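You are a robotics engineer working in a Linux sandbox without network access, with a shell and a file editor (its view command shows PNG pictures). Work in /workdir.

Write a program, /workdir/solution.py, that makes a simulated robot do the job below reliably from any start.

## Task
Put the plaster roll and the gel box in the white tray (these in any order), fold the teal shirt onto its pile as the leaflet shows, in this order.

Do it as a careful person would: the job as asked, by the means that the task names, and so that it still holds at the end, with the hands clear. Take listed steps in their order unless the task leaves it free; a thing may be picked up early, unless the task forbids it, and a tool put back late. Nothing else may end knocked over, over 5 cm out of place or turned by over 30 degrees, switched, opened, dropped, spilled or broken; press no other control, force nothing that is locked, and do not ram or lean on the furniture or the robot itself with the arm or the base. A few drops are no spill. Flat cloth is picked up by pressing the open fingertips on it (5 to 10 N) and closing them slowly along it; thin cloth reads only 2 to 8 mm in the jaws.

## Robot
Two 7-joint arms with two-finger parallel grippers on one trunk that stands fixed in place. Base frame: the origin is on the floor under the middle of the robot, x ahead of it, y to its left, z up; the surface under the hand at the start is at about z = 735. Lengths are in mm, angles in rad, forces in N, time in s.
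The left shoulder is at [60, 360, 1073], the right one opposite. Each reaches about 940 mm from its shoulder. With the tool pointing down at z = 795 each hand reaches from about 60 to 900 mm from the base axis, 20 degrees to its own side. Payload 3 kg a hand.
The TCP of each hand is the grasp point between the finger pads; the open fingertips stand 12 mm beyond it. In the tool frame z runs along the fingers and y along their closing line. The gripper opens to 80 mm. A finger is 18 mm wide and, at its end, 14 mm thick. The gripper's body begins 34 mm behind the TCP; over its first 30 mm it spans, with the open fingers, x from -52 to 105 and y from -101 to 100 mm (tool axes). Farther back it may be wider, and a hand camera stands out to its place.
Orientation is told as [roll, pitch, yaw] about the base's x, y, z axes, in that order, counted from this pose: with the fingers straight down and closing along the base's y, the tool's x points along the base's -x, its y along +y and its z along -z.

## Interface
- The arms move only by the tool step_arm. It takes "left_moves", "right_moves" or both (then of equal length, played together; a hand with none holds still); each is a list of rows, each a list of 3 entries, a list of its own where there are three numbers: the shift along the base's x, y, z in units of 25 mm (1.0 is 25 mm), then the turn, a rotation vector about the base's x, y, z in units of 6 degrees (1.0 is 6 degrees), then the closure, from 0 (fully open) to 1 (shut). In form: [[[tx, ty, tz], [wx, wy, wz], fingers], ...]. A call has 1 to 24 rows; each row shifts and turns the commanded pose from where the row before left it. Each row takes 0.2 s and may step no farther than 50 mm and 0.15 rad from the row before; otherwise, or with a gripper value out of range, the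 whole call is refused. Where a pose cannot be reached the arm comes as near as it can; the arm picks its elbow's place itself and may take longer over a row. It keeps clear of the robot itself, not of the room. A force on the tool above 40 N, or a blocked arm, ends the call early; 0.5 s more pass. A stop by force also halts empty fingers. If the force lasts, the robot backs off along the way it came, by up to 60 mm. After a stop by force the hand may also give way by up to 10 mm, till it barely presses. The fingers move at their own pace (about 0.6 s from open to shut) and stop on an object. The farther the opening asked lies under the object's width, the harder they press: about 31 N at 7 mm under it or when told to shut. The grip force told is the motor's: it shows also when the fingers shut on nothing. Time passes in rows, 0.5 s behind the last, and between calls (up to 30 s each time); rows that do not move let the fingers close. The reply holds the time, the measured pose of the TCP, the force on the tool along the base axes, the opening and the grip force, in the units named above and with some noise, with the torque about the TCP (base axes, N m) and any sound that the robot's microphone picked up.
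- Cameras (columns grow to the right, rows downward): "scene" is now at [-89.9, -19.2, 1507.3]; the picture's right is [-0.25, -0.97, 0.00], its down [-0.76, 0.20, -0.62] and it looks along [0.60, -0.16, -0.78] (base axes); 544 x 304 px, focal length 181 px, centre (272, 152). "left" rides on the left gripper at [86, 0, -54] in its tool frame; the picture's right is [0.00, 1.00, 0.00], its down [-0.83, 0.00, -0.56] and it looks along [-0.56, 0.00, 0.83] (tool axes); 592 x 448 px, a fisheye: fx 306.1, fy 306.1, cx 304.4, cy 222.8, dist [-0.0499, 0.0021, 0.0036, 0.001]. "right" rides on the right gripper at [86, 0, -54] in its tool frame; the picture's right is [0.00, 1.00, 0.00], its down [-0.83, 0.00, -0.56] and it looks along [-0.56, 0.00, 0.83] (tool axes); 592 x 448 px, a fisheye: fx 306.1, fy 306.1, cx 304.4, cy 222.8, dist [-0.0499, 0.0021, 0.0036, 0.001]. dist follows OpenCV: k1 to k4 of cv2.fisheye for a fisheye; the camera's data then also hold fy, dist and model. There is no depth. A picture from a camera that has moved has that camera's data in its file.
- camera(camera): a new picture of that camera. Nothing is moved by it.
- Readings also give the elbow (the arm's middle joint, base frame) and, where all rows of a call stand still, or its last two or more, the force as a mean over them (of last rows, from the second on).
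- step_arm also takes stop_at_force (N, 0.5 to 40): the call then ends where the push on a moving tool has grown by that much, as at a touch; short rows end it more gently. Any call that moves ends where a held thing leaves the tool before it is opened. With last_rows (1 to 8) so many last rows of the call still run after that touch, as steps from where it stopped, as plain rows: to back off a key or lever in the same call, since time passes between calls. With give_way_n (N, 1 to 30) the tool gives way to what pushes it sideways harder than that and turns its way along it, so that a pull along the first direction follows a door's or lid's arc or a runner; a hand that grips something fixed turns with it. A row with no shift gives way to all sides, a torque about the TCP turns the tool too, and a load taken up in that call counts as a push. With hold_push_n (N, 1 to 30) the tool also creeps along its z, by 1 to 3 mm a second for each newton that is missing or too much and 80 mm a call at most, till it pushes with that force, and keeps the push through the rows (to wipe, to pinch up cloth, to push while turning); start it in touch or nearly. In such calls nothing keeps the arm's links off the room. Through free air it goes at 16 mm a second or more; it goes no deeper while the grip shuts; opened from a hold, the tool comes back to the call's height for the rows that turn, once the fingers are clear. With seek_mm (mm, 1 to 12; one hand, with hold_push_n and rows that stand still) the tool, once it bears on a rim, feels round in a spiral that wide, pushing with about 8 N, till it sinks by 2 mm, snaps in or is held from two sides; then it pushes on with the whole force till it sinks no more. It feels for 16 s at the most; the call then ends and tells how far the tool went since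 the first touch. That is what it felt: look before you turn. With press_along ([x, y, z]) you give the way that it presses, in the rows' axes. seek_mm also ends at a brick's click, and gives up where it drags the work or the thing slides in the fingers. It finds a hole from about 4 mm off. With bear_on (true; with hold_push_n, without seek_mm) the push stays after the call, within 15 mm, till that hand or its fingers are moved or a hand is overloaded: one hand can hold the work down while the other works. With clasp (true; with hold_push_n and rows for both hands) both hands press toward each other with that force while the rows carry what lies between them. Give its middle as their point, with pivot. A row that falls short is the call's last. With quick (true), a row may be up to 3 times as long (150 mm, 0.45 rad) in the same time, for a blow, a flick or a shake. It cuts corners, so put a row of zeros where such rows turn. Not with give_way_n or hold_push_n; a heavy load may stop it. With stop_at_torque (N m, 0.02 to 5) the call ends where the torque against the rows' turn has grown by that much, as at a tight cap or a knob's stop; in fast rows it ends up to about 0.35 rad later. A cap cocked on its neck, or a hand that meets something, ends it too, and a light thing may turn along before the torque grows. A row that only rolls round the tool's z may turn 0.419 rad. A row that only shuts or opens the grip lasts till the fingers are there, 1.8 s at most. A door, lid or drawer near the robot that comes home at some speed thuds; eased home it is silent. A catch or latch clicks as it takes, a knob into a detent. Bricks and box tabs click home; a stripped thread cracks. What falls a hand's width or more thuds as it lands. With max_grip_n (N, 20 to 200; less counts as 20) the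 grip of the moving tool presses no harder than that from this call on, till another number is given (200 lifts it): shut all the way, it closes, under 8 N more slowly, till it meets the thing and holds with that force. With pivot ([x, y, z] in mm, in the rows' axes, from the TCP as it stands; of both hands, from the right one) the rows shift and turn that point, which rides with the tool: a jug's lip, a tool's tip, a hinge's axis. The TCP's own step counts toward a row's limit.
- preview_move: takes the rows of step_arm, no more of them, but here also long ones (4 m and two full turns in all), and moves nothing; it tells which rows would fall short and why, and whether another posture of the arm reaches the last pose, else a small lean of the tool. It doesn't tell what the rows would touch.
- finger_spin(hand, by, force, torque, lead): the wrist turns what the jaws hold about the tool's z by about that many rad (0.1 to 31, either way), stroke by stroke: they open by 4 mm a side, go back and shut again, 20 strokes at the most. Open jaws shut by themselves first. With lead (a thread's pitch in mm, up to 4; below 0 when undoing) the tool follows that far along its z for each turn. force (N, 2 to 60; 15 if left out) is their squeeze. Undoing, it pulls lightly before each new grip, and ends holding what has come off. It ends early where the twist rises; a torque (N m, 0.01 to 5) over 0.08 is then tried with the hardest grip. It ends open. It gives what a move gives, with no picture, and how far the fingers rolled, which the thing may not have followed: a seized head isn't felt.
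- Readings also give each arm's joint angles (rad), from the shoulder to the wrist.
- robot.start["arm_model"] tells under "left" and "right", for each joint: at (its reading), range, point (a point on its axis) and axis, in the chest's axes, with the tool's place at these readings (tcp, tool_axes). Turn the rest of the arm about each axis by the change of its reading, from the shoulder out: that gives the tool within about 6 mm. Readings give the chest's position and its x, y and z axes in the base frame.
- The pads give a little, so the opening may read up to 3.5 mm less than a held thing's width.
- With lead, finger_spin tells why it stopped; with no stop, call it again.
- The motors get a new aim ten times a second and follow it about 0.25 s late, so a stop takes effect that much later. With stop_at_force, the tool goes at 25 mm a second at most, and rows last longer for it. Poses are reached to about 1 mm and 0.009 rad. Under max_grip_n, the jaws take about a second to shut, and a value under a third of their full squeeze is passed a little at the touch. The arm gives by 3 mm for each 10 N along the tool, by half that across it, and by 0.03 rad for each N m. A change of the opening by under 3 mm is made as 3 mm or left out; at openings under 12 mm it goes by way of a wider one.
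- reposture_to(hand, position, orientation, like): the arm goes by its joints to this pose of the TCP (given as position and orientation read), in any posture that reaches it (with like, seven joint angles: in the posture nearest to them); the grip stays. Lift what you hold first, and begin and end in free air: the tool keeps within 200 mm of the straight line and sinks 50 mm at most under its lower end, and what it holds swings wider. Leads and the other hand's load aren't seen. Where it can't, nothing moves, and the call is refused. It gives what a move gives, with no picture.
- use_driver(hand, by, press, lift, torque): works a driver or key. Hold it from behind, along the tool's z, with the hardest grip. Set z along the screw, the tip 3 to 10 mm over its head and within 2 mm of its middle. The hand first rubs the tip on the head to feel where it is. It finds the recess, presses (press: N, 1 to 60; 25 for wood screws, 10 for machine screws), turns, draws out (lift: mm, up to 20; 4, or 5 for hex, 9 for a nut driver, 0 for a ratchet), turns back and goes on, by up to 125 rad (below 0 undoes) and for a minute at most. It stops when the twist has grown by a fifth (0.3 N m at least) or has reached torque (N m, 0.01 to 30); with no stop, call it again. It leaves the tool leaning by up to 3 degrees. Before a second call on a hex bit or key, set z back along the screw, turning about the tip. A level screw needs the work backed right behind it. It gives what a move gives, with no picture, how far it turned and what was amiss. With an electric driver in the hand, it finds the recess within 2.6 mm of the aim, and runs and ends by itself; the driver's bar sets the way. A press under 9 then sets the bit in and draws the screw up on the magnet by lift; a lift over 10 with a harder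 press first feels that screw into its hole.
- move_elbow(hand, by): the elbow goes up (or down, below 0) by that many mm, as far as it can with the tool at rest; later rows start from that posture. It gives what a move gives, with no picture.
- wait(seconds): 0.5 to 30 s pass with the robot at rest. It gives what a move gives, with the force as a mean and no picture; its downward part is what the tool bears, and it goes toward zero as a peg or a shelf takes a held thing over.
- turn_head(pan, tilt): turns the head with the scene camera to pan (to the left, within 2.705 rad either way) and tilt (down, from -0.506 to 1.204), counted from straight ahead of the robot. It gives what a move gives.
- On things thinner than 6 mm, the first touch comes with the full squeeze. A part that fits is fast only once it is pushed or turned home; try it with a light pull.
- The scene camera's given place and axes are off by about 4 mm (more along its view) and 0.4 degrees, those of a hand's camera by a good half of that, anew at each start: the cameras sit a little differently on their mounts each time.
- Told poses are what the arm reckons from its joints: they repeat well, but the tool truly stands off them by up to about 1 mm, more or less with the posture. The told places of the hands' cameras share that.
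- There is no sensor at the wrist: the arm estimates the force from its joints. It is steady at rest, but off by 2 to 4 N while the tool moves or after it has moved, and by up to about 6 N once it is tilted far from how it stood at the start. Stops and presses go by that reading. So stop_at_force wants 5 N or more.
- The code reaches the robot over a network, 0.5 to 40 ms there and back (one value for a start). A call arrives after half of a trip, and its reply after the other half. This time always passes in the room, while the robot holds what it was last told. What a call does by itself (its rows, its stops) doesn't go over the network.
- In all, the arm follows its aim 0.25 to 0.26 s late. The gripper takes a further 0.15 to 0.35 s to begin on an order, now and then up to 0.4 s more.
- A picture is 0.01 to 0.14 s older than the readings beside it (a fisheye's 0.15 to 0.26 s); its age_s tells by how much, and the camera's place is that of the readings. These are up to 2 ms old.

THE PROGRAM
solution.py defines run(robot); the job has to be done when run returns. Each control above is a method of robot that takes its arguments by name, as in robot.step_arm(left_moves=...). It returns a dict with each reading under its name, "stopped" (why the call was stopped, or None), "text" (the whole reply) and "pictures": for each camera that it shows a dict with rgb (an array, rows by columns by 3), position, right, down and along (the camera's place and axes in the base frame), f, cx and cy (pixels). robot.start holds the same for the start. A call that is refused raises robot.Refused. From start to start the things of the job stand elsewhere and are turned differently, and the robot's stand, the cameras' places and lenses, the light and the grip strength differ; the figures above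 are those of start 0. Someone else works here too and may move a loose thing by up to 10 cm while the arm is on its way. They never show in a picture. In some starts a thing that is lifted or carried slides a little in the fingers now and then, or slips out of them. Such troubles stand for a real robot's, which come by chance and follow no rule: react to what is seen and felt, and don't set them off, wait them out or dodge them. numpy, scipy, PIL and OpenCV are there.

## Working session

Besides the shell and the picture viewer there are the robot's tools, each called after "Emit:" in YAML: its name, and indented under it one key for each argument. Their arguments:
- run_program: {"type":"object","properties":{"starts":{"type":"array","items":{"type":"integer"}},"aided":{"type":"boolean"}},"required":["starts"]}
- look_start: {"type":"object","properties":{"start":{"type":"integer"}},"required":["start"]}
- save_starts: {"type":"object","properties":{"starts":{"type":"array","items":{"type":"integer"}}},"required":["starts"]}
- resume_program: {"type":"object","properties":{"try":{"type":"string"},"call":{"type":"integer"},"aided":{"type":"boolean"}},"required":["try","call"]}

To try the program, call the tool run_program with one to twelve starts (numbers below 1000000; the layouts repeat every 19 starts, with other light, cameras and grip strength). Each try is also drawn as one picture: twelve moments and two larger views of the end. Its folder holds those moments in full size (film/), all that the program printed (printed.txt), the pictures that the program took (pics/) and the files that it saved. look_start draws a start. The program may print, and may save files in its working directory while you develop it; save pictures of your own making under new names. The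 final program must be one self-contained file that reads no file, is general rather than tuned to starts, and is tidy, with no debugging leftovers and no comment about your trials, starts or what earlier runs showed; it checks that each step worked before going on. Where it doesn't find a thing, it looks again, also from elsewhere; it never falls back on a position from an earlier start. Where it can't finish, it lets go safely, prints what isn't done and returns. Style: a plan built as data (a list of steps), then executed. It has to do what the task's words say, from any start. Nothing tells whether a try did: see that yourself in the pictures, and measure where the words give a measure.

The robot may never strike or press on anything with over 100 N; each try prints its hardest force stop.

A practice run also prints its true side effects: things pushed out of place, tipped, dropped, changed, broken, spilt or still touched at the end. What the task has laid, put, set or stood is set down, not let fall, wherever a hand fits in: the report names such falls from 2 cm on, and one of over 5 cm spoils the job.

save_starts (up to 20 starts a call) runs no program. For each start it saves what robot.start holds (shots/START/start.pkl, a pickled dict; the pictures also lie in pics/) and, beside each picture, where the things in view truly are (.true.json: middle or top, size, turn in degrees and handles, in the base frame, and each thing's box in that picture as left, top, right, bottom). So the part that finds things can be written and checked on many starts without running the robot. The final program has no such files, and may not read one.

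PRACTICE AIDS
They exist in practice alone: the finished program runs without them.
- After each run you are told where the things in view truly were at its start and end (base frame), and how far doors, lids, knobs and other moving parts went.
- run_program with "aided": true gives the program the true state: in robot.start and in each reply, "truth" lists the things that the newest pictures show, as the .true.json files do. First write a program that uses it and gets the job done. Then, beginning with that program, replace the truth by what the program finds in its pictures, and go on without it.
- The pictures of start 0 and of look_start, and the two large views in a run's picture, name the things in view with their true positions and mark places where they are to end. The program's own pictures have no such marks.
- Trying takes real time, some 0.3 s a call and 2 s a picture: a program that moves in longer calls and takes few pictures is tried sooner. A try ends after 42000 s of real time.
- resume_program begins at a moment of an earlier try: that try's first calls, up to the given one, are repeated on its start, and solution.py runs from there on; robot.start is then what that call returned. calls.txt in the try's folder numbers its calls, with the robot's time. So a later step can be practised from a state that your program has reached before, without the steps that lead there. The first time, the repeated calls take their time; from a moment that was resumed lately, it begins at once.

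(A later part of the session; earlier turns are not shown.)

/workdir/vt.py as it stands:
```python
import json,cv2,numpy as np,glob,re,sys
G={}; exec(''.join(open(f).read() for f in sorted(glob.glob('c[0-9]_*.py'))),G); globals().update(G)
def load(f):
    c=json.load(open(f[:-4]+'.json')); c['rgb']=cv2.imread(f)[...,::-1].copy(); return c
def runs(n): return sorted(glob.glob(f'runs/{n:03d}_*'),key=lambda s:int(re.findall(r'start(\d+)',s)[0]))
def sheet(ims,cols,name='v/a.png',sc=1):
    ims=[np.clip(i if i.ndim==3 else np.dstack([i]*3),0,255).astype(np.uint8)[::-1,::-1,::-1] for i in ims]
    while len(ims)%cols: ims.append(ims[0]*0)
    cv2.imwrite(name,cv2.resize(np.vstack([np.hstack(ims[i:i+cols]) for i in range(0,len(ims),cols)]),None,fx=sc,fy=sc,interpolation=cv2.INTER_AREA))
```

```bash
cd /workdir; cat c3_cloth.py c4_plan.py
```

```text
# ---------------------------------------------------------------------------- finding the shirts

# Half of the spread shirt's outline, from the middle of the hem: u to the collar, v sideways.
HALF_SHIRT = np.array([(0, 0), (0, 165), (260, 165), (247, 203), (337, 257), (405, 135),
                       (435, 60), (447, 53), (434, 28), (430, 0)], float)
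SHIRT_MIDDLE = (220, 0)
FOLD_LINE = 94.0                # half the width of a folded shirt
FOLDED_LENGTH = 229.0
STATIONS = np.arange(10, 401, 10)
CLOTH = TABLE + 5               # the plane in which the shirt's outline is read

# The pad and the four toes of the print, from the middle of a folded shirt.
PAW = np.array([(-46, -0.7), (-23.3, -33.4), (-5.7, -12.9), (-6, 12.4), (-24.1, 32.2)])
PILE_PRINT = TABLE + 31
PILE_TOP = TABLE + 42
NEAT = 25.0                     # how far a folded shirt's edges may lie from the pile's

Sight = namedtuple("Sight", "place view mask")


def half_shirt(side):
    return HALF_SHIRT * (1, side)


def shirt_outline(folded):
    """The shirt's outline with the sides named folded in."""
    outline = np.vstack([half_shirt(1), half_shirt(-1)[-2:0:-1]])
    for side in folded:
        outer = side * outline[:, 1] > FOLD_LINE
        outline[outer] = np.c_[np.where(outline[outer, 0] > 0, 421, 0), np.full(outer.sum(), side * FOLD_LINE)]
    return outline


def find_shirt(job, folded, edge):
    """Finds the shirt, by the middle of its hem, from the part of its edge whose shape is known."""
    near = job.shirt.at(SHIRT_MIDDLE) if job.shirt else np.array([620.0, -200.0])
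    for shift in ((0, 0), (0, 0), (-60, 120), (-60, -120), (-120, 0)):
        view = Map(job.arms.look("right", near + shift + (15, 0)), CLOTH, near, 450)
        mask = view.teal()
        score, guess = max((view.match(mask, shirt_outline(sides), np.arange(-40, 41, 5))
                            for sides in (folded, folded[:-1])), key=lambda entry: entry[0])
        if score < 0.5:
            continue
        shirt, share = max((view.fit(mask, edge, start) for start in (guess, job.shirt or guess)),
                           key=lambda entry: entry[1])
        middle = shirt.at(SHIRT_MIDDLE)
        agreed = score > 0.7 and np.linalg.norm(middle - guess.at(SHIRT_MIDDLE)) < 25
        if (share > 0.55 or agreed) and np.linalg.norm(middle - near) < 130:
            job.shirt = shirt
            return Sight(shirt, view, mask)
        near = guess.at(SHIRT_MIDDLE)
    raise Trouble("the shirt was not found")


def side_edge(sight, side, stations):
    """How far the cloth reaches to one side of the shirt's middle at these distances from the hem."""
    starts = sight.place.at([(u, side * 30) for u in stations])
    return 30 + sight.view.run_of(sight.mask, starts, side * sight.place.axes[1], 240)


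def unmoved(arms, sight):
    """Whether the cloth under the right hand still lies as it was seen."""
    view = Map(arms.picture("right"), sight.view.z, arms.pose("right").xy, 90, 2.0)
    points = view.points(view.seen)
    changed = (sight.view.sample(sight.mask, points) > 0.5) != view.teal()[view.seen]
    return np.mean(changed * sight.view.sample(sight.view.seen, points)) < 0.12


def spot_paw(picture, near):
    """The place of the folded shirt that shows its paw and the height of that print, or None."""
    view = Map(picture, PILE_PRINT, near, 300)
    _, _, stats, centres = cv2.connectedComponentsWithStats((~view.teal()).astype(np.uint8), connectivity=4)
    areas, centres = stats[:, cv2.CC_STAT_AREA], centres[:, ::-1] * view.scale + view.origin
    blobs = centres[(areas > 150) & (areas < 2600)]
    model = (PAW - PAW.mean(axis=0)) @ (1, 1j)
    best = (3.0, None)
    for pad in centres[(areas > 800) & (areas < 2600)]:
        for yaw in range(0, 360, 10):
            shown = blobs[cdist(Place(*pad, yaw).at(PAW - PAW[0]), blobs).argmin(axis=1)]
            middle = shown.mean(axis=0)
            factor = np.vdot(model, (shown - middle) @ (1, 1j)) / np.vdot(model, model)
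            error = np.sqrt(np.mean(np.abs((shown - middle) @ (1, 1j) - factor * model) ** 2))
            if error < best[0] and 0.85 < abs(factor) < 1.35:
                paw = Place(*(view.camera[:2] + (middle - view.camera[:2]) / abs(factor)), np.angle(factor, deg=True))
                height = view.camera[2] - (view.camera[2] - PILE_PRINT) / abs(factor)
                best = (error, (Place(*paw.at(-PAW.mean(axis=0)), paw.yaw), height))
    return best[1]


def find_paw(job, near):
    """The uppermost shirt of the pile and the height of its print, seen from straight above."""
    for shift in ((0, 0), (0, 0), (-70, -130), (-70, 130), (60, 0), (-120, 0)):
        found = spot_paw(job.arms.look("right", near + shift + (30, 0), 1010), near + shift)
        if found and np.linalg.norm(found[0].xy - near) < 50:
            return found
        near = found[0].xy if found else near
    return None


def find_packet(job):
    """The middle of the shirt that lies folded on the table."""
    near = job.shirt.at((330, 0))
    outline = rectangle(215, 180)
    for shift in ((30, 0), (30, 0), (-40, 80), (-40, -80)):
        view = Map(job.arms.look("right", near + shift, 1010), TABLE + 12, near, 250)
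        mask = view.teal()
        score, guess = view.match(mask, outline, job.shirt.yaw + np.arange(-20, 21, 5))
        if score > 0.6 and np.linalg.norm(guess.xy - near) < 70:
            stations = np.arange(-85, 71, 5)
            left, right = (view.run_of(mask, guess.at(np.c_[stations, 0 * stations]), side * guess.axes[1], 150)
                           for side in (1, -1))
            slope, offset = theilslopes((left - right) / 2, stations, method="joint")[:2]
            packet = Place(*guess.at((0, offset)), guess.yaw + np.degrees(slope))
            return Sight(packet, view, mask)
        near = guess.xy if score > 0.6 else near
    raise Trouble("the folded shirt was not found")


def end_of(sight, way):
    """How far the folded shirt reaches from its middle toward the collar (1) or the fold (-1)."""
    starts = sight.place.at([(0, v) for v in range(-20, 21, 5)])
    return np.median(sight.view.run_of(sight.mask, starts, way * sight.place.axes[0], 240))


# ---------------------------------------------------------------------------- handling cloth

# An edge of the cloth, the way into the cloth, the tool's angles, and how much cloth to gather.
Grip = namedtuple("Grip", "edge inward yaw pitch depth")

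PRESS = {"hold_push_n": 7, "press_along": [0, 0, -1]}

# Letting go of a gathered edge, row by row: the opening, how far it is stroked flat, and the lift.
SIDE_RELEASE = ((12, 0, 0), (26, 0, 1), (40, 0, 2), (40, 10, 4), (40, 22, 6), (40, 34, 9), (40, 40, 50))
HEM_RELEASE = ((12, 0, 0), (26, 0, 0), (40, 0, 0), (40, 10, 0), (40, 22, 1), (40, 34, 2), (40, 46, 5), (40, 48, 50))


def holds_cloth(arms, hand):
    return arms.width(hand) > 1.2


def pinch_end(hand, grip, z):
    """The hand where its fingers meet."""
    return leaned(hand, Pose(*(grip.edge + grip.inward * grip.depth), z, grip.yaw, grip.pitch, opening=0))


def pinch_start(hand, grip, z):
    """The open hand with one fingertip just off the edge and the other on the cloth."""
    opening = grip.depth + 4
    return pinch_end(hand, grip, z).moved(-grip.inward * opening / 2, opening=opening)


def pinch_stroke(start, grip):
    """Poses that settle, then close the fingers while the inner one stays where it is."""
    return [start] * 3 + [start.moved(grip.inward * grip.depth * np.clip(k - 1, 0, 8) / 16,
                                      opening=start.opening * max(0, 1 - k / 8)) for k in range(1, 11)]


def hover(arms, grips):
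    arms.park([hand for hand in HANDS if hand not in grips])
    arms.travel({hand: pinch_start(hand, grip, 880) for hand, grip in grips.items()}, rest=3)


def pinch(arms, grips, z):
    """Presses the open fingertips on edges of the cloth and gathers them.  Lets go if a hand gets none."""
    missing = grips
    for _ in range(4):
        starts = {hand: pinch_start(hand, grip, z) for hand, grip in missing.items()}
        arms.move({hand: [start.moved(up=35), start] for hand, start in starts.items()})
        arms.move({hand: pinch_stroke(start, missing[hand]) for hand, start in starts.items()}, **PRESS)
        if any(arms.width(hand) > 14 for hand in missing):
            arms.move({hand: [arms.pose(hand)] * 3 for hand in missing})
        missing = {hand: grip._replace(edge=grip.edge + 4 * grip.inward) for hand, grip in missing.items()
                   if not holds_cloth(arms, hand)}
        if not missing:
            return True
        arms.move({hand: [arms.pose(hand).moved(up=35)] for hand in missing})
    arms.move({hand: [arms.pose(hand).but(opening=40)] for hand in grips})
    arms.park()
    return False


def swing(begin, end, steps):
    """Poses on an arch that keeps the flap hanging slack over its fold."""
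    apex = 0.425 * np.linalg.norm(end.xy - begin.xy)
    poses = []
    for k in range(1, steps + 1):
        share = k / steps if 2 * k <= steps else (1 - np.cos(np.pi * k / steps)) / 2
        off = abs(2 * share - 1)
        rise = 1 - off ** 1.3 if 2 * k <= steps else np.sqrt(1 - off ** 2)
        poses.append(begin.toward(end, share).moved(up=apex * rise))
    return poses


def fold_over(arms, grips, shift, landings, steps):
    """Draws the pinched shirt along by the shift and swings the pinched edge over to the landings."""
    ways = {}
    for hand, grip in grips.items():
        held = arms.pose(hand).moved(3 * grip.inward, 6)
        drawn = leaned(hand, held.moved(shift))
        drag = [held.toward(drawn, share) for share in np.linspace(0, 1, 2 + int(np.linalg.norm(shift) / 30))]
        ways[hand] = drag + [leaned(hand, pose) for pose in swing(drawn, landings[hand], steps)]
    for _ in range(4):
        if arms.move(ways):
            return
        gaps = sum(cdist([arms.pose(hand)[:3]], np.array(way)[:, :3])[0] for hand, way in ways.items())
        ways = {hand: way[min(gaps.argmin() + 1, len(way) - 1):] for hand, way in ways.items()}
    raise Trouble("the hands could not swing the cloth over")


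def release(arms, onward, rows):
    """Opens the fingers and strokes the gathered edges flat as the hands leave them."""
    arms.move({hand: [leaned(hand, arms.pose(hand).moved(way * (opening / 2 - 2 + stroke), up, opening=opening))
                      for opening, stroke, up in rows] for hand, way in onward.items()})
    arms.move({hand: [arms.pose(hand).moved((0, 40 * SIDE[hand]), 90)] for hand in onward})
    arms.park()


# ---------------------------------------------------------------------------- the side folds

CUFF = (299, 234)
CUFF_SLANT = 31
HEM_CORNER = (22, 165)
SIDE_GATHER = 28
LOOSE = 35.0                    # cloth this far beyond its fold line has not been folded in

# The folds run in a little toward the collar, so that the sleeves overlap and stiffen that end.
TAPER = 1.3
# By side: how far inside its line a fold is aimed, and the slack that is left in the sleeve.
CREASE_INSET = {1: 2, -1: 4}
SLEEVE_SLACK = {1: 37, -1: 18}


def side_grip(sight, side, hand, point, slant, pitch):
    """A grip square to a slanting edge, or as nearly so as the hand can reach."""
    for turn in [*range(slant, slant // 2, -5), slant // 2]:
        yaw = sight.place.yaw + side * turn
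        grip = Grip(sight.place.at(np.multiply(point, (1, side))), -side * heading(yaw + 90), yaw, pitch, SIDE_GATHER)
        if reaches(hand, pinch_end(hand, grip, TABLE)):
            break
    return grip


def side_grips(sight, side):
    """Grips on what lies beyond the fold line: the near hand takes the sleeve and the other the hem."""
    # The hand at the hem leans back from the other one, as far as the trunk leaves it room.
    lean = np.interp(sight.place.x, (380, 450), (-6, -18)) if side > 0 else -18
    parts = ((CUFF, CUFF_SLANT, 0, STATIONS[STATIONS > 230]), (HEM_CORNER, 0, lean, STATIONS[STATIONS < 130]))
    grips = {}
    for hand, (point, slant, pitch, stations) in zip(HANDS[::side], parts):
        reach = side_edge(sight, side, stations)
        if reach.max() < FOLD_LINE + LOOSE:
            continue
        if abs(side_edge(sight, side, [point[0]])[0] - point[1]) > 12:
            point, slant = (max(20, stations[reach.argmax()]), reach.max()), 0
        grips[hand] = side_grip(sight, side, hand, point, slant, pitch)
    return grips


def side_landings(shirt, side, grips, shift):
    """Where the hands come down: their grips mirrored in the fold line of the shifted shirt."""
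    crease = Place(*shirt.at((0, side * (FOLD_LINE - CREASE_INSET[side]))), shirt.yaw - side * TAPER)
    landings = {}
    for hand, grip in grips.items():
        u, v = crease.local(grip.edge + grip.inward * grip.depth)
        sleeve = SIDE[hand] == side
        spot = crease.at((u, side * SLEEVE_SLACK[side] * sleeve - v)) + shift
        z = TABLE + (15 if sleeve and side < 0 else 11)
        landings[hand] = Pose(*spot, z, 2 * shirt.yaw - grip.yaw, grip.pitch, opening=0)
    return landings


def shift_into_reach(job, grips):
    """How far to draw the spread shirt to the left so that the left hand reaches its part of both folds."""
    shirt = job.shirt
    room = shirt.local(job.tray.at(TRAY))[:, 1].min() - 175
    for leftward in np.arange(15, max(16, min(room, 170)), 5):
        shift = np.array([-min(20, leftward / 6), leftward])
        corner = Pose(*(shirt.at(np.multiply(HEM_CORNER, (1, -1))) + shift - (0, 15)), TABLE, pitch=-18)
        landings = side_landings(shirt, 1, grips, shift - (0, 35))
        if reaches("left", corner) and all(reaches(hand, leaned(hand, pose, 14)) for hand, pose in landings.items()):
            break
    return shift


def fold_side(job, side):
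    """Folds one side with its sleeve in, till nothing of it lies beyond the fold line."""
    arms = job.arms
    folded = [1] if side < 0 else []
    edge = job.edge if folded else along_line(half_shirt(-1), 6)
    for attempt in range(5):
        sight = find_shirt(job, folded, edge)
        grips = side_grips(sight, side)
        if not grips:
            straight = np.c_[STATIONS, side * side_edge(sight, side, STATIONS)]
            ends = along_line(HALF_SHIRT[:2] * 0.4, 6), along_line(HALF_SHIRT[6:], 6)
            job.edge = np.vstack([straight, *ends, *(part * (1, -1) for part in ends)])
            return
        hover(arms, grips)
        if "right" in grips and attempt < 2 and not unmoved(arms, sight):
            continue
        if not pinch(arms, grips, TABLE + 7):
            continue
        shift = np.zeros(2)
        if len(grips) == 2:
            shift = shift_into_reach(job, grips) if side > 0 else -15 * sight.place.axes[1]
        landings = side_landings(sight.place, side, grips, shift)
        fold_over(arms, grips, shift, {hand: leaned(hand, pose) for hand, pose in landings.items()}, 10)
        release(arms, {hand: -side * heading(pose.yaw + 90) for hand, pose in landings.items()}, SIDE_RELEASE)
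        job.shirt, folded = sight.place.moved(shift), [1, -1] if side < 0 else [1]
    raise Trouble("a side of the shirt would not stay folded in")


# ---------------------------------------------------------------------------- the hem

HEM_GATHER = 38
HEM_LANDING = 406               # from where the hem lay to the collar, less what the fold takes up


def hem_grips(sight):
    """Grips just inside both corners of the hem, and where they come down on the shoulders."""
    shirt, forward = sight.place, sight.place.axes[0]
    corners = {side: np.median(side_edge(sight, side, range(15, 46, 5))) for side in (1, -1)}
    shoulders = {side: np.median(side_edge(sight, side, range(360, 401, 5))) for side in (1, -1)}
    drift = (shoulders[1] - shoulders[-1] - corners[1] + corners[-1]) / 2
    grips, landings = {}, {}
    for hand, side in SIDE.items():
        v, yaw = side * (corners[side] - 14), shirt.yaw - side * 90
        hem = 40 - np.median(sight.view.run_of(sight.mask, shirt.at([(40, v + k) for k in (-6, 0, 6)]), -forward, 80))
        grips[hand] = Grip(shirt.at((hem, v)), forward, yaw, -14, HEM_GATHER)
        landings[hand] = Pose(*shirt.at((HEM_LANDING - HEM_GATHER, v + drift)), TABLE + 17, yaw, -14, opening=0)
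    return grips, landings


def fold_hem(job):
    """Both hands take the hem, draw the shirt into reach and lay the hem up to the collar."""
    arms = job.arms
    for attempt in range(4):
        sight = find_shirt(job, [1, -1], job.edge)
        forward = sight.place.axes[0]
        grips, landings = hem_grips(sight)
        for back in range(20, 201, 10):
            if all(reaches(hand, pose.moved((60 - back) * forward)) for hand, pose in landings.items()):
                break
        shift = -back * forward
        hover(arms, grips)
        if attempt < 2 and not unmoved(arms, sight):
            continue
        if not pinch(arms, grips, TABLE + 11):
            continue
        fold_over(arms, grips, shift, {hand: pose.moved(shift) for hand, pose in landings.items()}, 16)
        release(arms, dict.fromkeys(HANDS, forward), HEM_RELEASE)
        job.shirt = sight.place.moved(shift)
        packet = find_packet(job)
        if end_of(packet, 1) + end_of(packet, -1) < FOLDED_LENGTH + 2 * NEAT:
            return
    raise Trouble("the hem would not stay folded up")


# ---------------------------------------------------------------------------- onto the pile

# A deep pinch doubles the fold over along its width, which keeps the hanging shirt from pleating.
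FOLD_GATHER = 66
HANGING = 186                   # from the fingertips down to the collar
CARRY_HEIGHT = 1000.0
PRINT_AHEAD = 16                # a shirt laid like this shows its print so much nearer the collar end

# Leaving the laid fold, row by row: the opening, the way back and the lift.
PILE_RELEASE = ((12, 2, 2), (24, 5, 5), (24, 12, 6), (24, 26, 8), (24, 45, 14), (24, 50, 100))
# Where the laid shirt is smoothed, along the pile, and the opening that each stroke begins with.
SMOOTHING = ((86, 22), (60, 30), (-90, 40))


def find_pile(job):
    found = find_paw(job, job.pile.xy if job.pile else np.array([560.0, -600.0]))
    if not found:
        raise Trouble("the pile was not found")
    job.pile, job.print_height = found


def lift_by_fold(arms, forward):
    """Peels the pinched shirt off the table, going toward its collar as far as the arm reaches."""
    held = arms.pose("right")
    high = held.but(z=CARRY_HEIGHT)
    ahead = next((far for far in range(150, 0, -10) if reaches("right", high.moved(far * forward))), 0)
    arms.move({"right": [held.moved(3 * forward, 10), held.moved(0.6 * ahead * forward, 150),
                         high.moved(ahead * forward)]}, step=30)


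def way_down(pile, lean):
    """From over the pile's far edge: the collar trails onto it, then the fold is laid over toward the robot."""
    end = FOLDED_LENGTH / 2 - HANGING
    marks = ((150, CARRY_HEIGHT, 15), (150, PILE_TOP + HANGING - 15, 15), (105, PILE_TOP + HANGING - 20, 20),
             (end + 43, PILE_TOP + 46, lean - 3), (end, PILE_TOP + 28, lean), (end, PILE_TOP + 26, lean))
    return [Pose(*pile.at((u, 0)), z, pile.yaw - 90, 0, roll, 0) for u, z, roll in marks]


def lay_on_pile(job):
    """Turns the hanging shirt round and lets it down on the pile.  False if it has left the fingers."""
    arms = job.arms
    for lean in (56, 46, 36):
        over = way_down(job.pile, lean)[0]
        if not arms.move({"right": [over] * 4}):
            arms.travel({"right": over}, rest=3)
        if not holds_cloth(arms, "right"):
            return False
        found = spot_paw(arms.picture("right"), job.pile.xy)
        if found and np.linalg.norm(found[0].xy - job.pile.xy) > 15:
            job.pile = found[0]
        way, forward = way_down(job.pile, lean)[1:], job.pile.axes[0]
        if arms.move({"right": way}, step=22):
            arms.move({"right": [way[-1].moved(-back * forward, up, opening=opening)
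                                 for opening, back, up in PILE_RELEASE]})
            arms.move({"right": [arms.pose("right").moved(100 * forward, 70, roll=0)]})
            return True
    raise Trouble("the hand could not get down to the pile")


def turn_onto_pile(job):
    """Lifts the folded shirt by its fold, turns it over and lays it on the pile."""
    arms = job.arms
    for attempt in range(4):
        sight = find_packet(job)
        packet, forward = sight.place, sight.place.axes[0]
        grips = {"right": Grip(packet.at((-end_of(sight, -1), 0)), forward, packet.yaw + 90, 0, FOLD_GATHER)}
        hover(arms, grips)
        if attempt < 2 and not unmoved(arms, sight):
            continue
        if not pinch(arms, grips, TABLE + 16):
            continue
        lift_by_fold(arms, forward)
        if holds_cloth(arms, "right") and lay_on_pile(job):
            return
    raise Trouble("the folded shirt would not stay in the fingers")


def smooth(job):
    """Presses lightly on the laid shirt and parts the fingers across it, at the collar and at the fold."""
    arms, pile = job.arms, job.pile
    found = find_paw(job, pile.xy)
    middle = np.clip(pile.local(found[0].xy)[1], -NEAT, NEAT) if found else 0.0
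    for u, opening in SMOOTHING:
        spot = Pose(*pile.at((u, middle)), PILE_TOP + 28, pile.yaw, opening=opening)
        if arms.move({"right": [spot.moved(up=50), spot]}):
            stroke = [spot] * 5 + [spot.toward(spot.but(opening=76), k / 6) for k in range(1, 7)]
            arms.move({"right": stroke}, **{**PRESS, "hold_push_n": 5})
        arms.rise(["right"], PILE_TOP + 80)


def check_pile(job):
    """The print on top has to be higher than the pile's was and in line with it, with no cloth far outside."""
    pile = job.pile
    found = find_paw(job, pile.xy)
    if not found or found[1] < job.print_height + 12:
        raise Trouble("the shirt does not show its print on top of the pile")
    off = np.abs(pile.local(found[0].xy) - (PRINT_AHEAD, 0)).max()
    view = Map(job.arms.picture("right"), PILE_TOP + 10, pile.xy, 220)
    outside = along_line(rectangle(FOLDED_LENGTH + 2 * NEAT, 2 * FOLD_LINE + 2 * NEAT), 4, closed=True)
    spilt = view.sample(view.teal(), pile.at(outside)).mean()
    if off > NEAT or spilt > 0.02 or abs(wrapped(found[0].yaw - pile.yaw)) > 10:
        raise Trouble("the shirt does not lie square on the pile")

# ---------------------------------------------------------------------------- the plan

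Step = namedtuple("Step", "words action arguments", defaults=((),))

PLAN = [
    Step("find the tray", find_tray),
    Step("put the plaster roll in the tray", put_in_tray, (ROLL,)),
    Step("put the gel box in the tray", put_in_tray, (BOX,)),
    Step("see that the plaster roll is still in the tray", put_in_tray, (ROLL,)),
    Step("fold the shirt's left side and sleeve in", fold_side, (1,)),
    Step("fold the shirt's right side and sleeve in", fold_side, (-1,)),
    Step("fold the hem up to the collar", fold_hem),
    Step("find the pile", find_pile),
    Step("turn the shirt over onto the pile", turn_onto_pile),
    Step("smooth the shirt", smooth),
    Step("see that the shirt lies square on the pile", check_pile),
]


class Job:
    """The arms, and where things were last seen."""

    def __init__(self, robot):
        self.arms = Arms(robot)
        self.tray = self.shirt = self.pile = None
        self.print_height = None
        self.edge = None        # the part of the shirt's outline that the next fold leaves as it is


def withdraw(arms):
    """Sets down what a hand still holds, lets go of it and lifts both hands clear."""
    for hand in HANDS:
        if arms.opening[hand] == 0 and holds_cloth(arms, hand):
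            arms.move({hand: [arms.pose(hand).but(z=TABLE + 10)]}, stop_at_force=8)
            open_on(arms, hand, arms.width(hand) + 15)
    arms.rise(height=950)


def run(robot):
    job = Job(robot)
    for number, step in enumerate(PLAN):
        try:
            step.action(job, *step.arguments)
        except (Trouble, robot.Refused) as trouble:
            print(f"Stopped: {trouble}.")
            print("Not done:", "; ".join(rest.words for rest in PLAN[number:]))
            break
    else:
        print("The roll and the box are in the tray, and the shirt lies folded on its pile.")
    withdraw(job.arms)
```

```bash
cd /workdir; cat dev.py mk.sh sm.sh top.py e.py
```

```text
# ---- dev harness
import os, time, json
import re
RUN=int((re.findall(r'/(\d\d\d)_',os.getcwd()) or [0])[-1]); START=int((re.findall(r'start(\d+)',os.getcwd()) or [0])[-1])
LOG=open('log.txt','w')
def log(*a): LOG.write(' '.join(str(np.round(x,1).tolist()) if isinstance(x,(np.ndarray,tuple,float)) else str(x) for x in a)+'\n'); LOG.flush()
class Spy:
    def __init__(s,r): s.r=r; s.start=r.start; s.Refused=r.Refused; s.truth={}; s.take(r.start); s.t0=time.time()
    def take(s,r):
        for t in r.get('truth') or []:
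            n=t['name']
            if n=='folded teal shirt': n='pile' if t['centre'][2]>757 else 'under'
            s.truth[n]=t
    def __getattr__(s,n):
        def f(**k):
            r=getattr(s.r,n)(**k); s.take(r)
            if n=='step_arm':
                hs=[h for h in HANDS if h+'_moves' in k]
                log('  m',r['clock'],len(k[hs[0]+'_moves']),*[f"{h[0]}{np.round(r[h+'_position']).astype(int).tolist()} F{np.round(r[h+'_force']).astype(int).tolist()} w{r[h+'_width']} q{np.round(r[h+'_joint angles'],1)[[0,1,2,4,6]].tolist()}".replace(', ',',') for h in hs],'real %d'%(time.time()-s.t0))
                if 'hold_push_n' in k: log('W',*[r[h+'_width'] for h in hs])
                if r['stopped']: log('! stopped',r['clock'],r['stopped'])
                for x in r:
                    if 'reach' in x or 'short' in x: log('!',r['clock'],x[:22],str(r[x])[:110])
            if n=='reposture_to': log('R',r['clock'],k['hand'],np.array(r[k['hand']+'_joint angles']))
            if n=='camera' and 'teal shirt' in s.truth: log('Z',s.truth['teal shirt'].get('top_z'),{a:b for a,b in s.truth['teal shirt'].items() if a not in('name','box')})
            return r
        return f
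NOTE=[0]; job_log=log; LAST=[None]
def note(place,view,mask):
    sig=(len(view.rgb),round(view.sample(mask,view.points(mask)).size/1500))
    if sig==LAST[0]: return
    LAST[0]=sig
    NOTE[0]+=1; im=np.clip(view.rgb,0,255).astype(np.uint8).copy(); c=place.at((220,0)) if len(im)>600 else place.xy
    r,q=((c-view.origin)/view.scale).astype(int); h=270 if len(im)>600 else 170
    im=np.pad(im,((h,h),(h,h),(0,0)))[r:r+2*h,q:q+2*h]; cv2.imwrite(f'o{NOTE[0]}.png' if len(view.rgb)>600 else f'p{NOTE[0]}.png',im[::-1,::-1,::-1])
    S=Sight(place,view,mask)
    if len(view.rgb)>600: log('P',tuple(place),'L',side_edge(S,1,(20,120,220,320,400)).astype(int),'R',side_edge(S,-1,(20,120,220,320,400)).astype(int))
    else:
        p=place.local(view.points(mask)); p=p[(abs(p)<150).all(1)]; log('P',tuple(place),'ext',np.percentile(p,[.2,99.8],axis=0).T.round())
_run=run
def noted(f):
    def g(*a):
        s=f(*a); note(*s); return s
    return g
find_shirt=noted(find_shirt); find_packet=noted(find_packet); _fp=find_paw
def find_paw(job,near):
    r=_fp(job,near); log('paw',r and (*r[0],r[1])); job.pile and tline(job.arms.robot,job.pile,'B'); return r
def run(robot):
    robot=Spy(robot); globals().update(VAR.get(START,{})); log('#',VAR.get(START))
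    jobs=[]; init=Job.__init__
    def keep(s,r): init(s,r); jobs.append(s)
    Job.__init__=keep
    _run(robot); job=jobs[0]; arms=job.arms
    json.dump(robot.truth,open('truth.json','w'))
    if job.pile: views(robot,job)
def views(robot,job):
    arms=job.arms; p=job.pile; arms.rise(height=960); view=Map(arms.look('right',p.xy+(30,0),1010),800,p.xy,250); LAST[0]=None; note(p,view,view.teal())
    tline(robot,p,'T')
    for n,(at,yaw,pit) in enumerate((((-20,200),-90,-45),((-150,0),0,-25))):
        g=Pose(*p.at(at),865 if n else 845,p.yaw+yaw,pit)
        arms.move({'right':[g.but(z=980),g,g]}); im=arms.picture('right')['rgb']; cv2.imwrite(f'q{n}.png',im[::-1,::-1,::-1]); arms.rise(height=980)
def tline(robot,p,tag):
    t=robot.truth.get('teal shirt'); q=robot.truth.get('pile')
    if t and q:
        Q=Place(*q['centre'][:2],q['yaw']+90); L=lambda a:np.round(Q.local(np.array(a)[...,:2])).astype(int).tolist()
        log(tag+' top',t['top_z'],'corners',L(t['corners']),'neck',L(t['neck']),'hem',L(t['own_corners'][:2]),'pile moved',np.round(Q.xy-p.xy))
#!/bin/bash
cat c[0-9]_*.py dev.py "$@" > solution.py; python3 -m py_compile solution.py
#!/bin/bash
date; for d in $(ls -d runs/$(printf %03d $1)_* | sort -V); do echo "${d#*_start} $(grep -E '^W' $d/log.txt | tr -d 'W' | tr '\n' '|') Z$(grep -E '^Z' $d/log.txt | awk '{print int($2)}' | uniq | tr '\n' ' ') $(grep -E '^P.*L' $d/log.txt | tail -1 | sed 's/.*\] L/L/' | tr -d ',') $(grep ext $d/log.txt | head -1 | sed 's/.*ext//;s/\.0//g'| tr -d ',[]') $(grep '^T' $d/log.txt | sed 's/pile moved//;s/corners//;s/T top [0-9.]*//;s/\.0//g'| tr -d ',')"; done; grep '^!' runs/$(printf %03d $1)_*/log.txt | grep -v "changed by as much" | cut -c10-150
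# top.py RUN : final top view in the pile's frame with its true outline (red), +-25 mm (blue); prints edges
from vt import *
import os
cells=[]; S=os.environ.get('S'); sc=float(os.environ.get('SC',.8))
for d in runs(int(sys.argv[1])):
    k=re.findall(r'start(\d+)',d)[0]
    if S and k not in S.split(','): continue
    R=sorted(glob.glob(d+'/pics/*_right.png'))
    if not os.path.exists(d+'/q1.png'): continue
    p=load(d+'/b.png' if os.environ.get('B') else R[-3]); v=Map(p,795,np.array(p['position'][:2]),400)
    q=json.load(open(d+'/truth.json')).get('pile'); Q=Place(*q['centre'][:2],q['yaw']+90)
    g=np.dstack(np.meshgrid(np.arange(-160,160.),np.arange(-135,135.),indexing='ij')); P=Q.at(g)
    im=np.dstack([v.sample(v.rgb[...,c],P) for c in range(3)]); im=np.clip(255*(im/np.percentile(im,97)*.9)**.7,0,255).astype(np.uint8).copy()
    for m,c in((0,(255,0,0)),(25,(0,0,255)),(-25,(0,0,255))): cv2.rectangle(im,(135-94-m,160-114-m),(135+94+m,160+114+m),c,1)
    im=im[::-1,::-1,::-1].copy(); cv2.putText(im,k,(3,14),0,.5,(0,0,255),1)
    if os.environ.get('F'):
        f=[cv2.resize(cv2.imread(d+f'/q{n}.png')[a:a+195,140:470],(270,160),interpolation=cv2.INTER_AREA) for n,a in((0,165),(1,150))]
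        f=np.vstack(f); im=np.hstack([im,np.clip(255*(f/np.percentile(f,97)*.9)**.7,0,255).astype(np.uint8)])
    cells.append(im)
n=int(os.environ.get('C',3 if os.environ.get('F') else 6))
while len(cells)%n: cells.append(cells[0]*0)
cv2.imwrite('v/a.png',cv2.resize(np.vstack([np.hstack(cells[i:i+n]) for i in range(0,len(cells),n)]),None,fx=sc,fy=sc,interpolation=cv2.INTER_AREA))
VAR={}
```

```bash
cd /workdir; cat c[0-9]_*.py > solution.py; python3 -m py_compile solution.py; python3 -m pyflakes solution.py 2>&1 | head; python3 mock.py 0 13 2>&1 | tail -8; cat vt.py; ls runs | tail -3; ls runs/016_* -d | head -1 | xargs ls
```

```text
python3.13: No module named pyflakes
0 158s 7 25 [[-16, 95], [0, -15], [-80, 0]] {0: 73, 1: 41, 2: 50, 3: 109} 
13 167s 7 28 [[-2, 15], [0, -15], [-30, 0]] {0: 71, 1: 43, 2: 67, 3: 110} 
import json,cv2,numpy as np,glob,re,sys
G={}; exec(''.join(open(f).read() for f in sorted(glob.glob('c[0-9]_*.py'))),G); globals().update(G)
def load(f):
    c=json.load(open(f[:-4]+'.json')); c['rgb']=cv2.imread(f)[...,::-1].copy(); return c
def runs(n): return sorted(glob.glob(f'runs/{n:03d}_*'),key=lambda s:int(re.findall(r'start(\d+)',s)[0]))
def sheet(ims,cols,name='v/a.png',sc=1):
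    ims=[np.clip(i if i.ndim==3 else np.dstack([i]*3),0,255).astype(np.uint8)[::-1,::-1,::-1] for i in ims]
    while len(ims)%cols: ims.append(ims[0]*0)
    cv2.imwrite(name,cv2.resize(np.vstack([np.hstack(ims[i:i+cols]) for i in range(0,len(ims),cols)]),None,fx=sc,fy=sc,interpolation=cv2.INTER_AREA))
016_start94
016_start96
016_start97
b.json
b.png
calls.txt
film
film.png
log.txt
o1.png
o2.png
o3.png
o4.png
o5.png
p6.png
p7.png
pics
printed.txt
q0.png
q1.png
solution.py
truth.json
```

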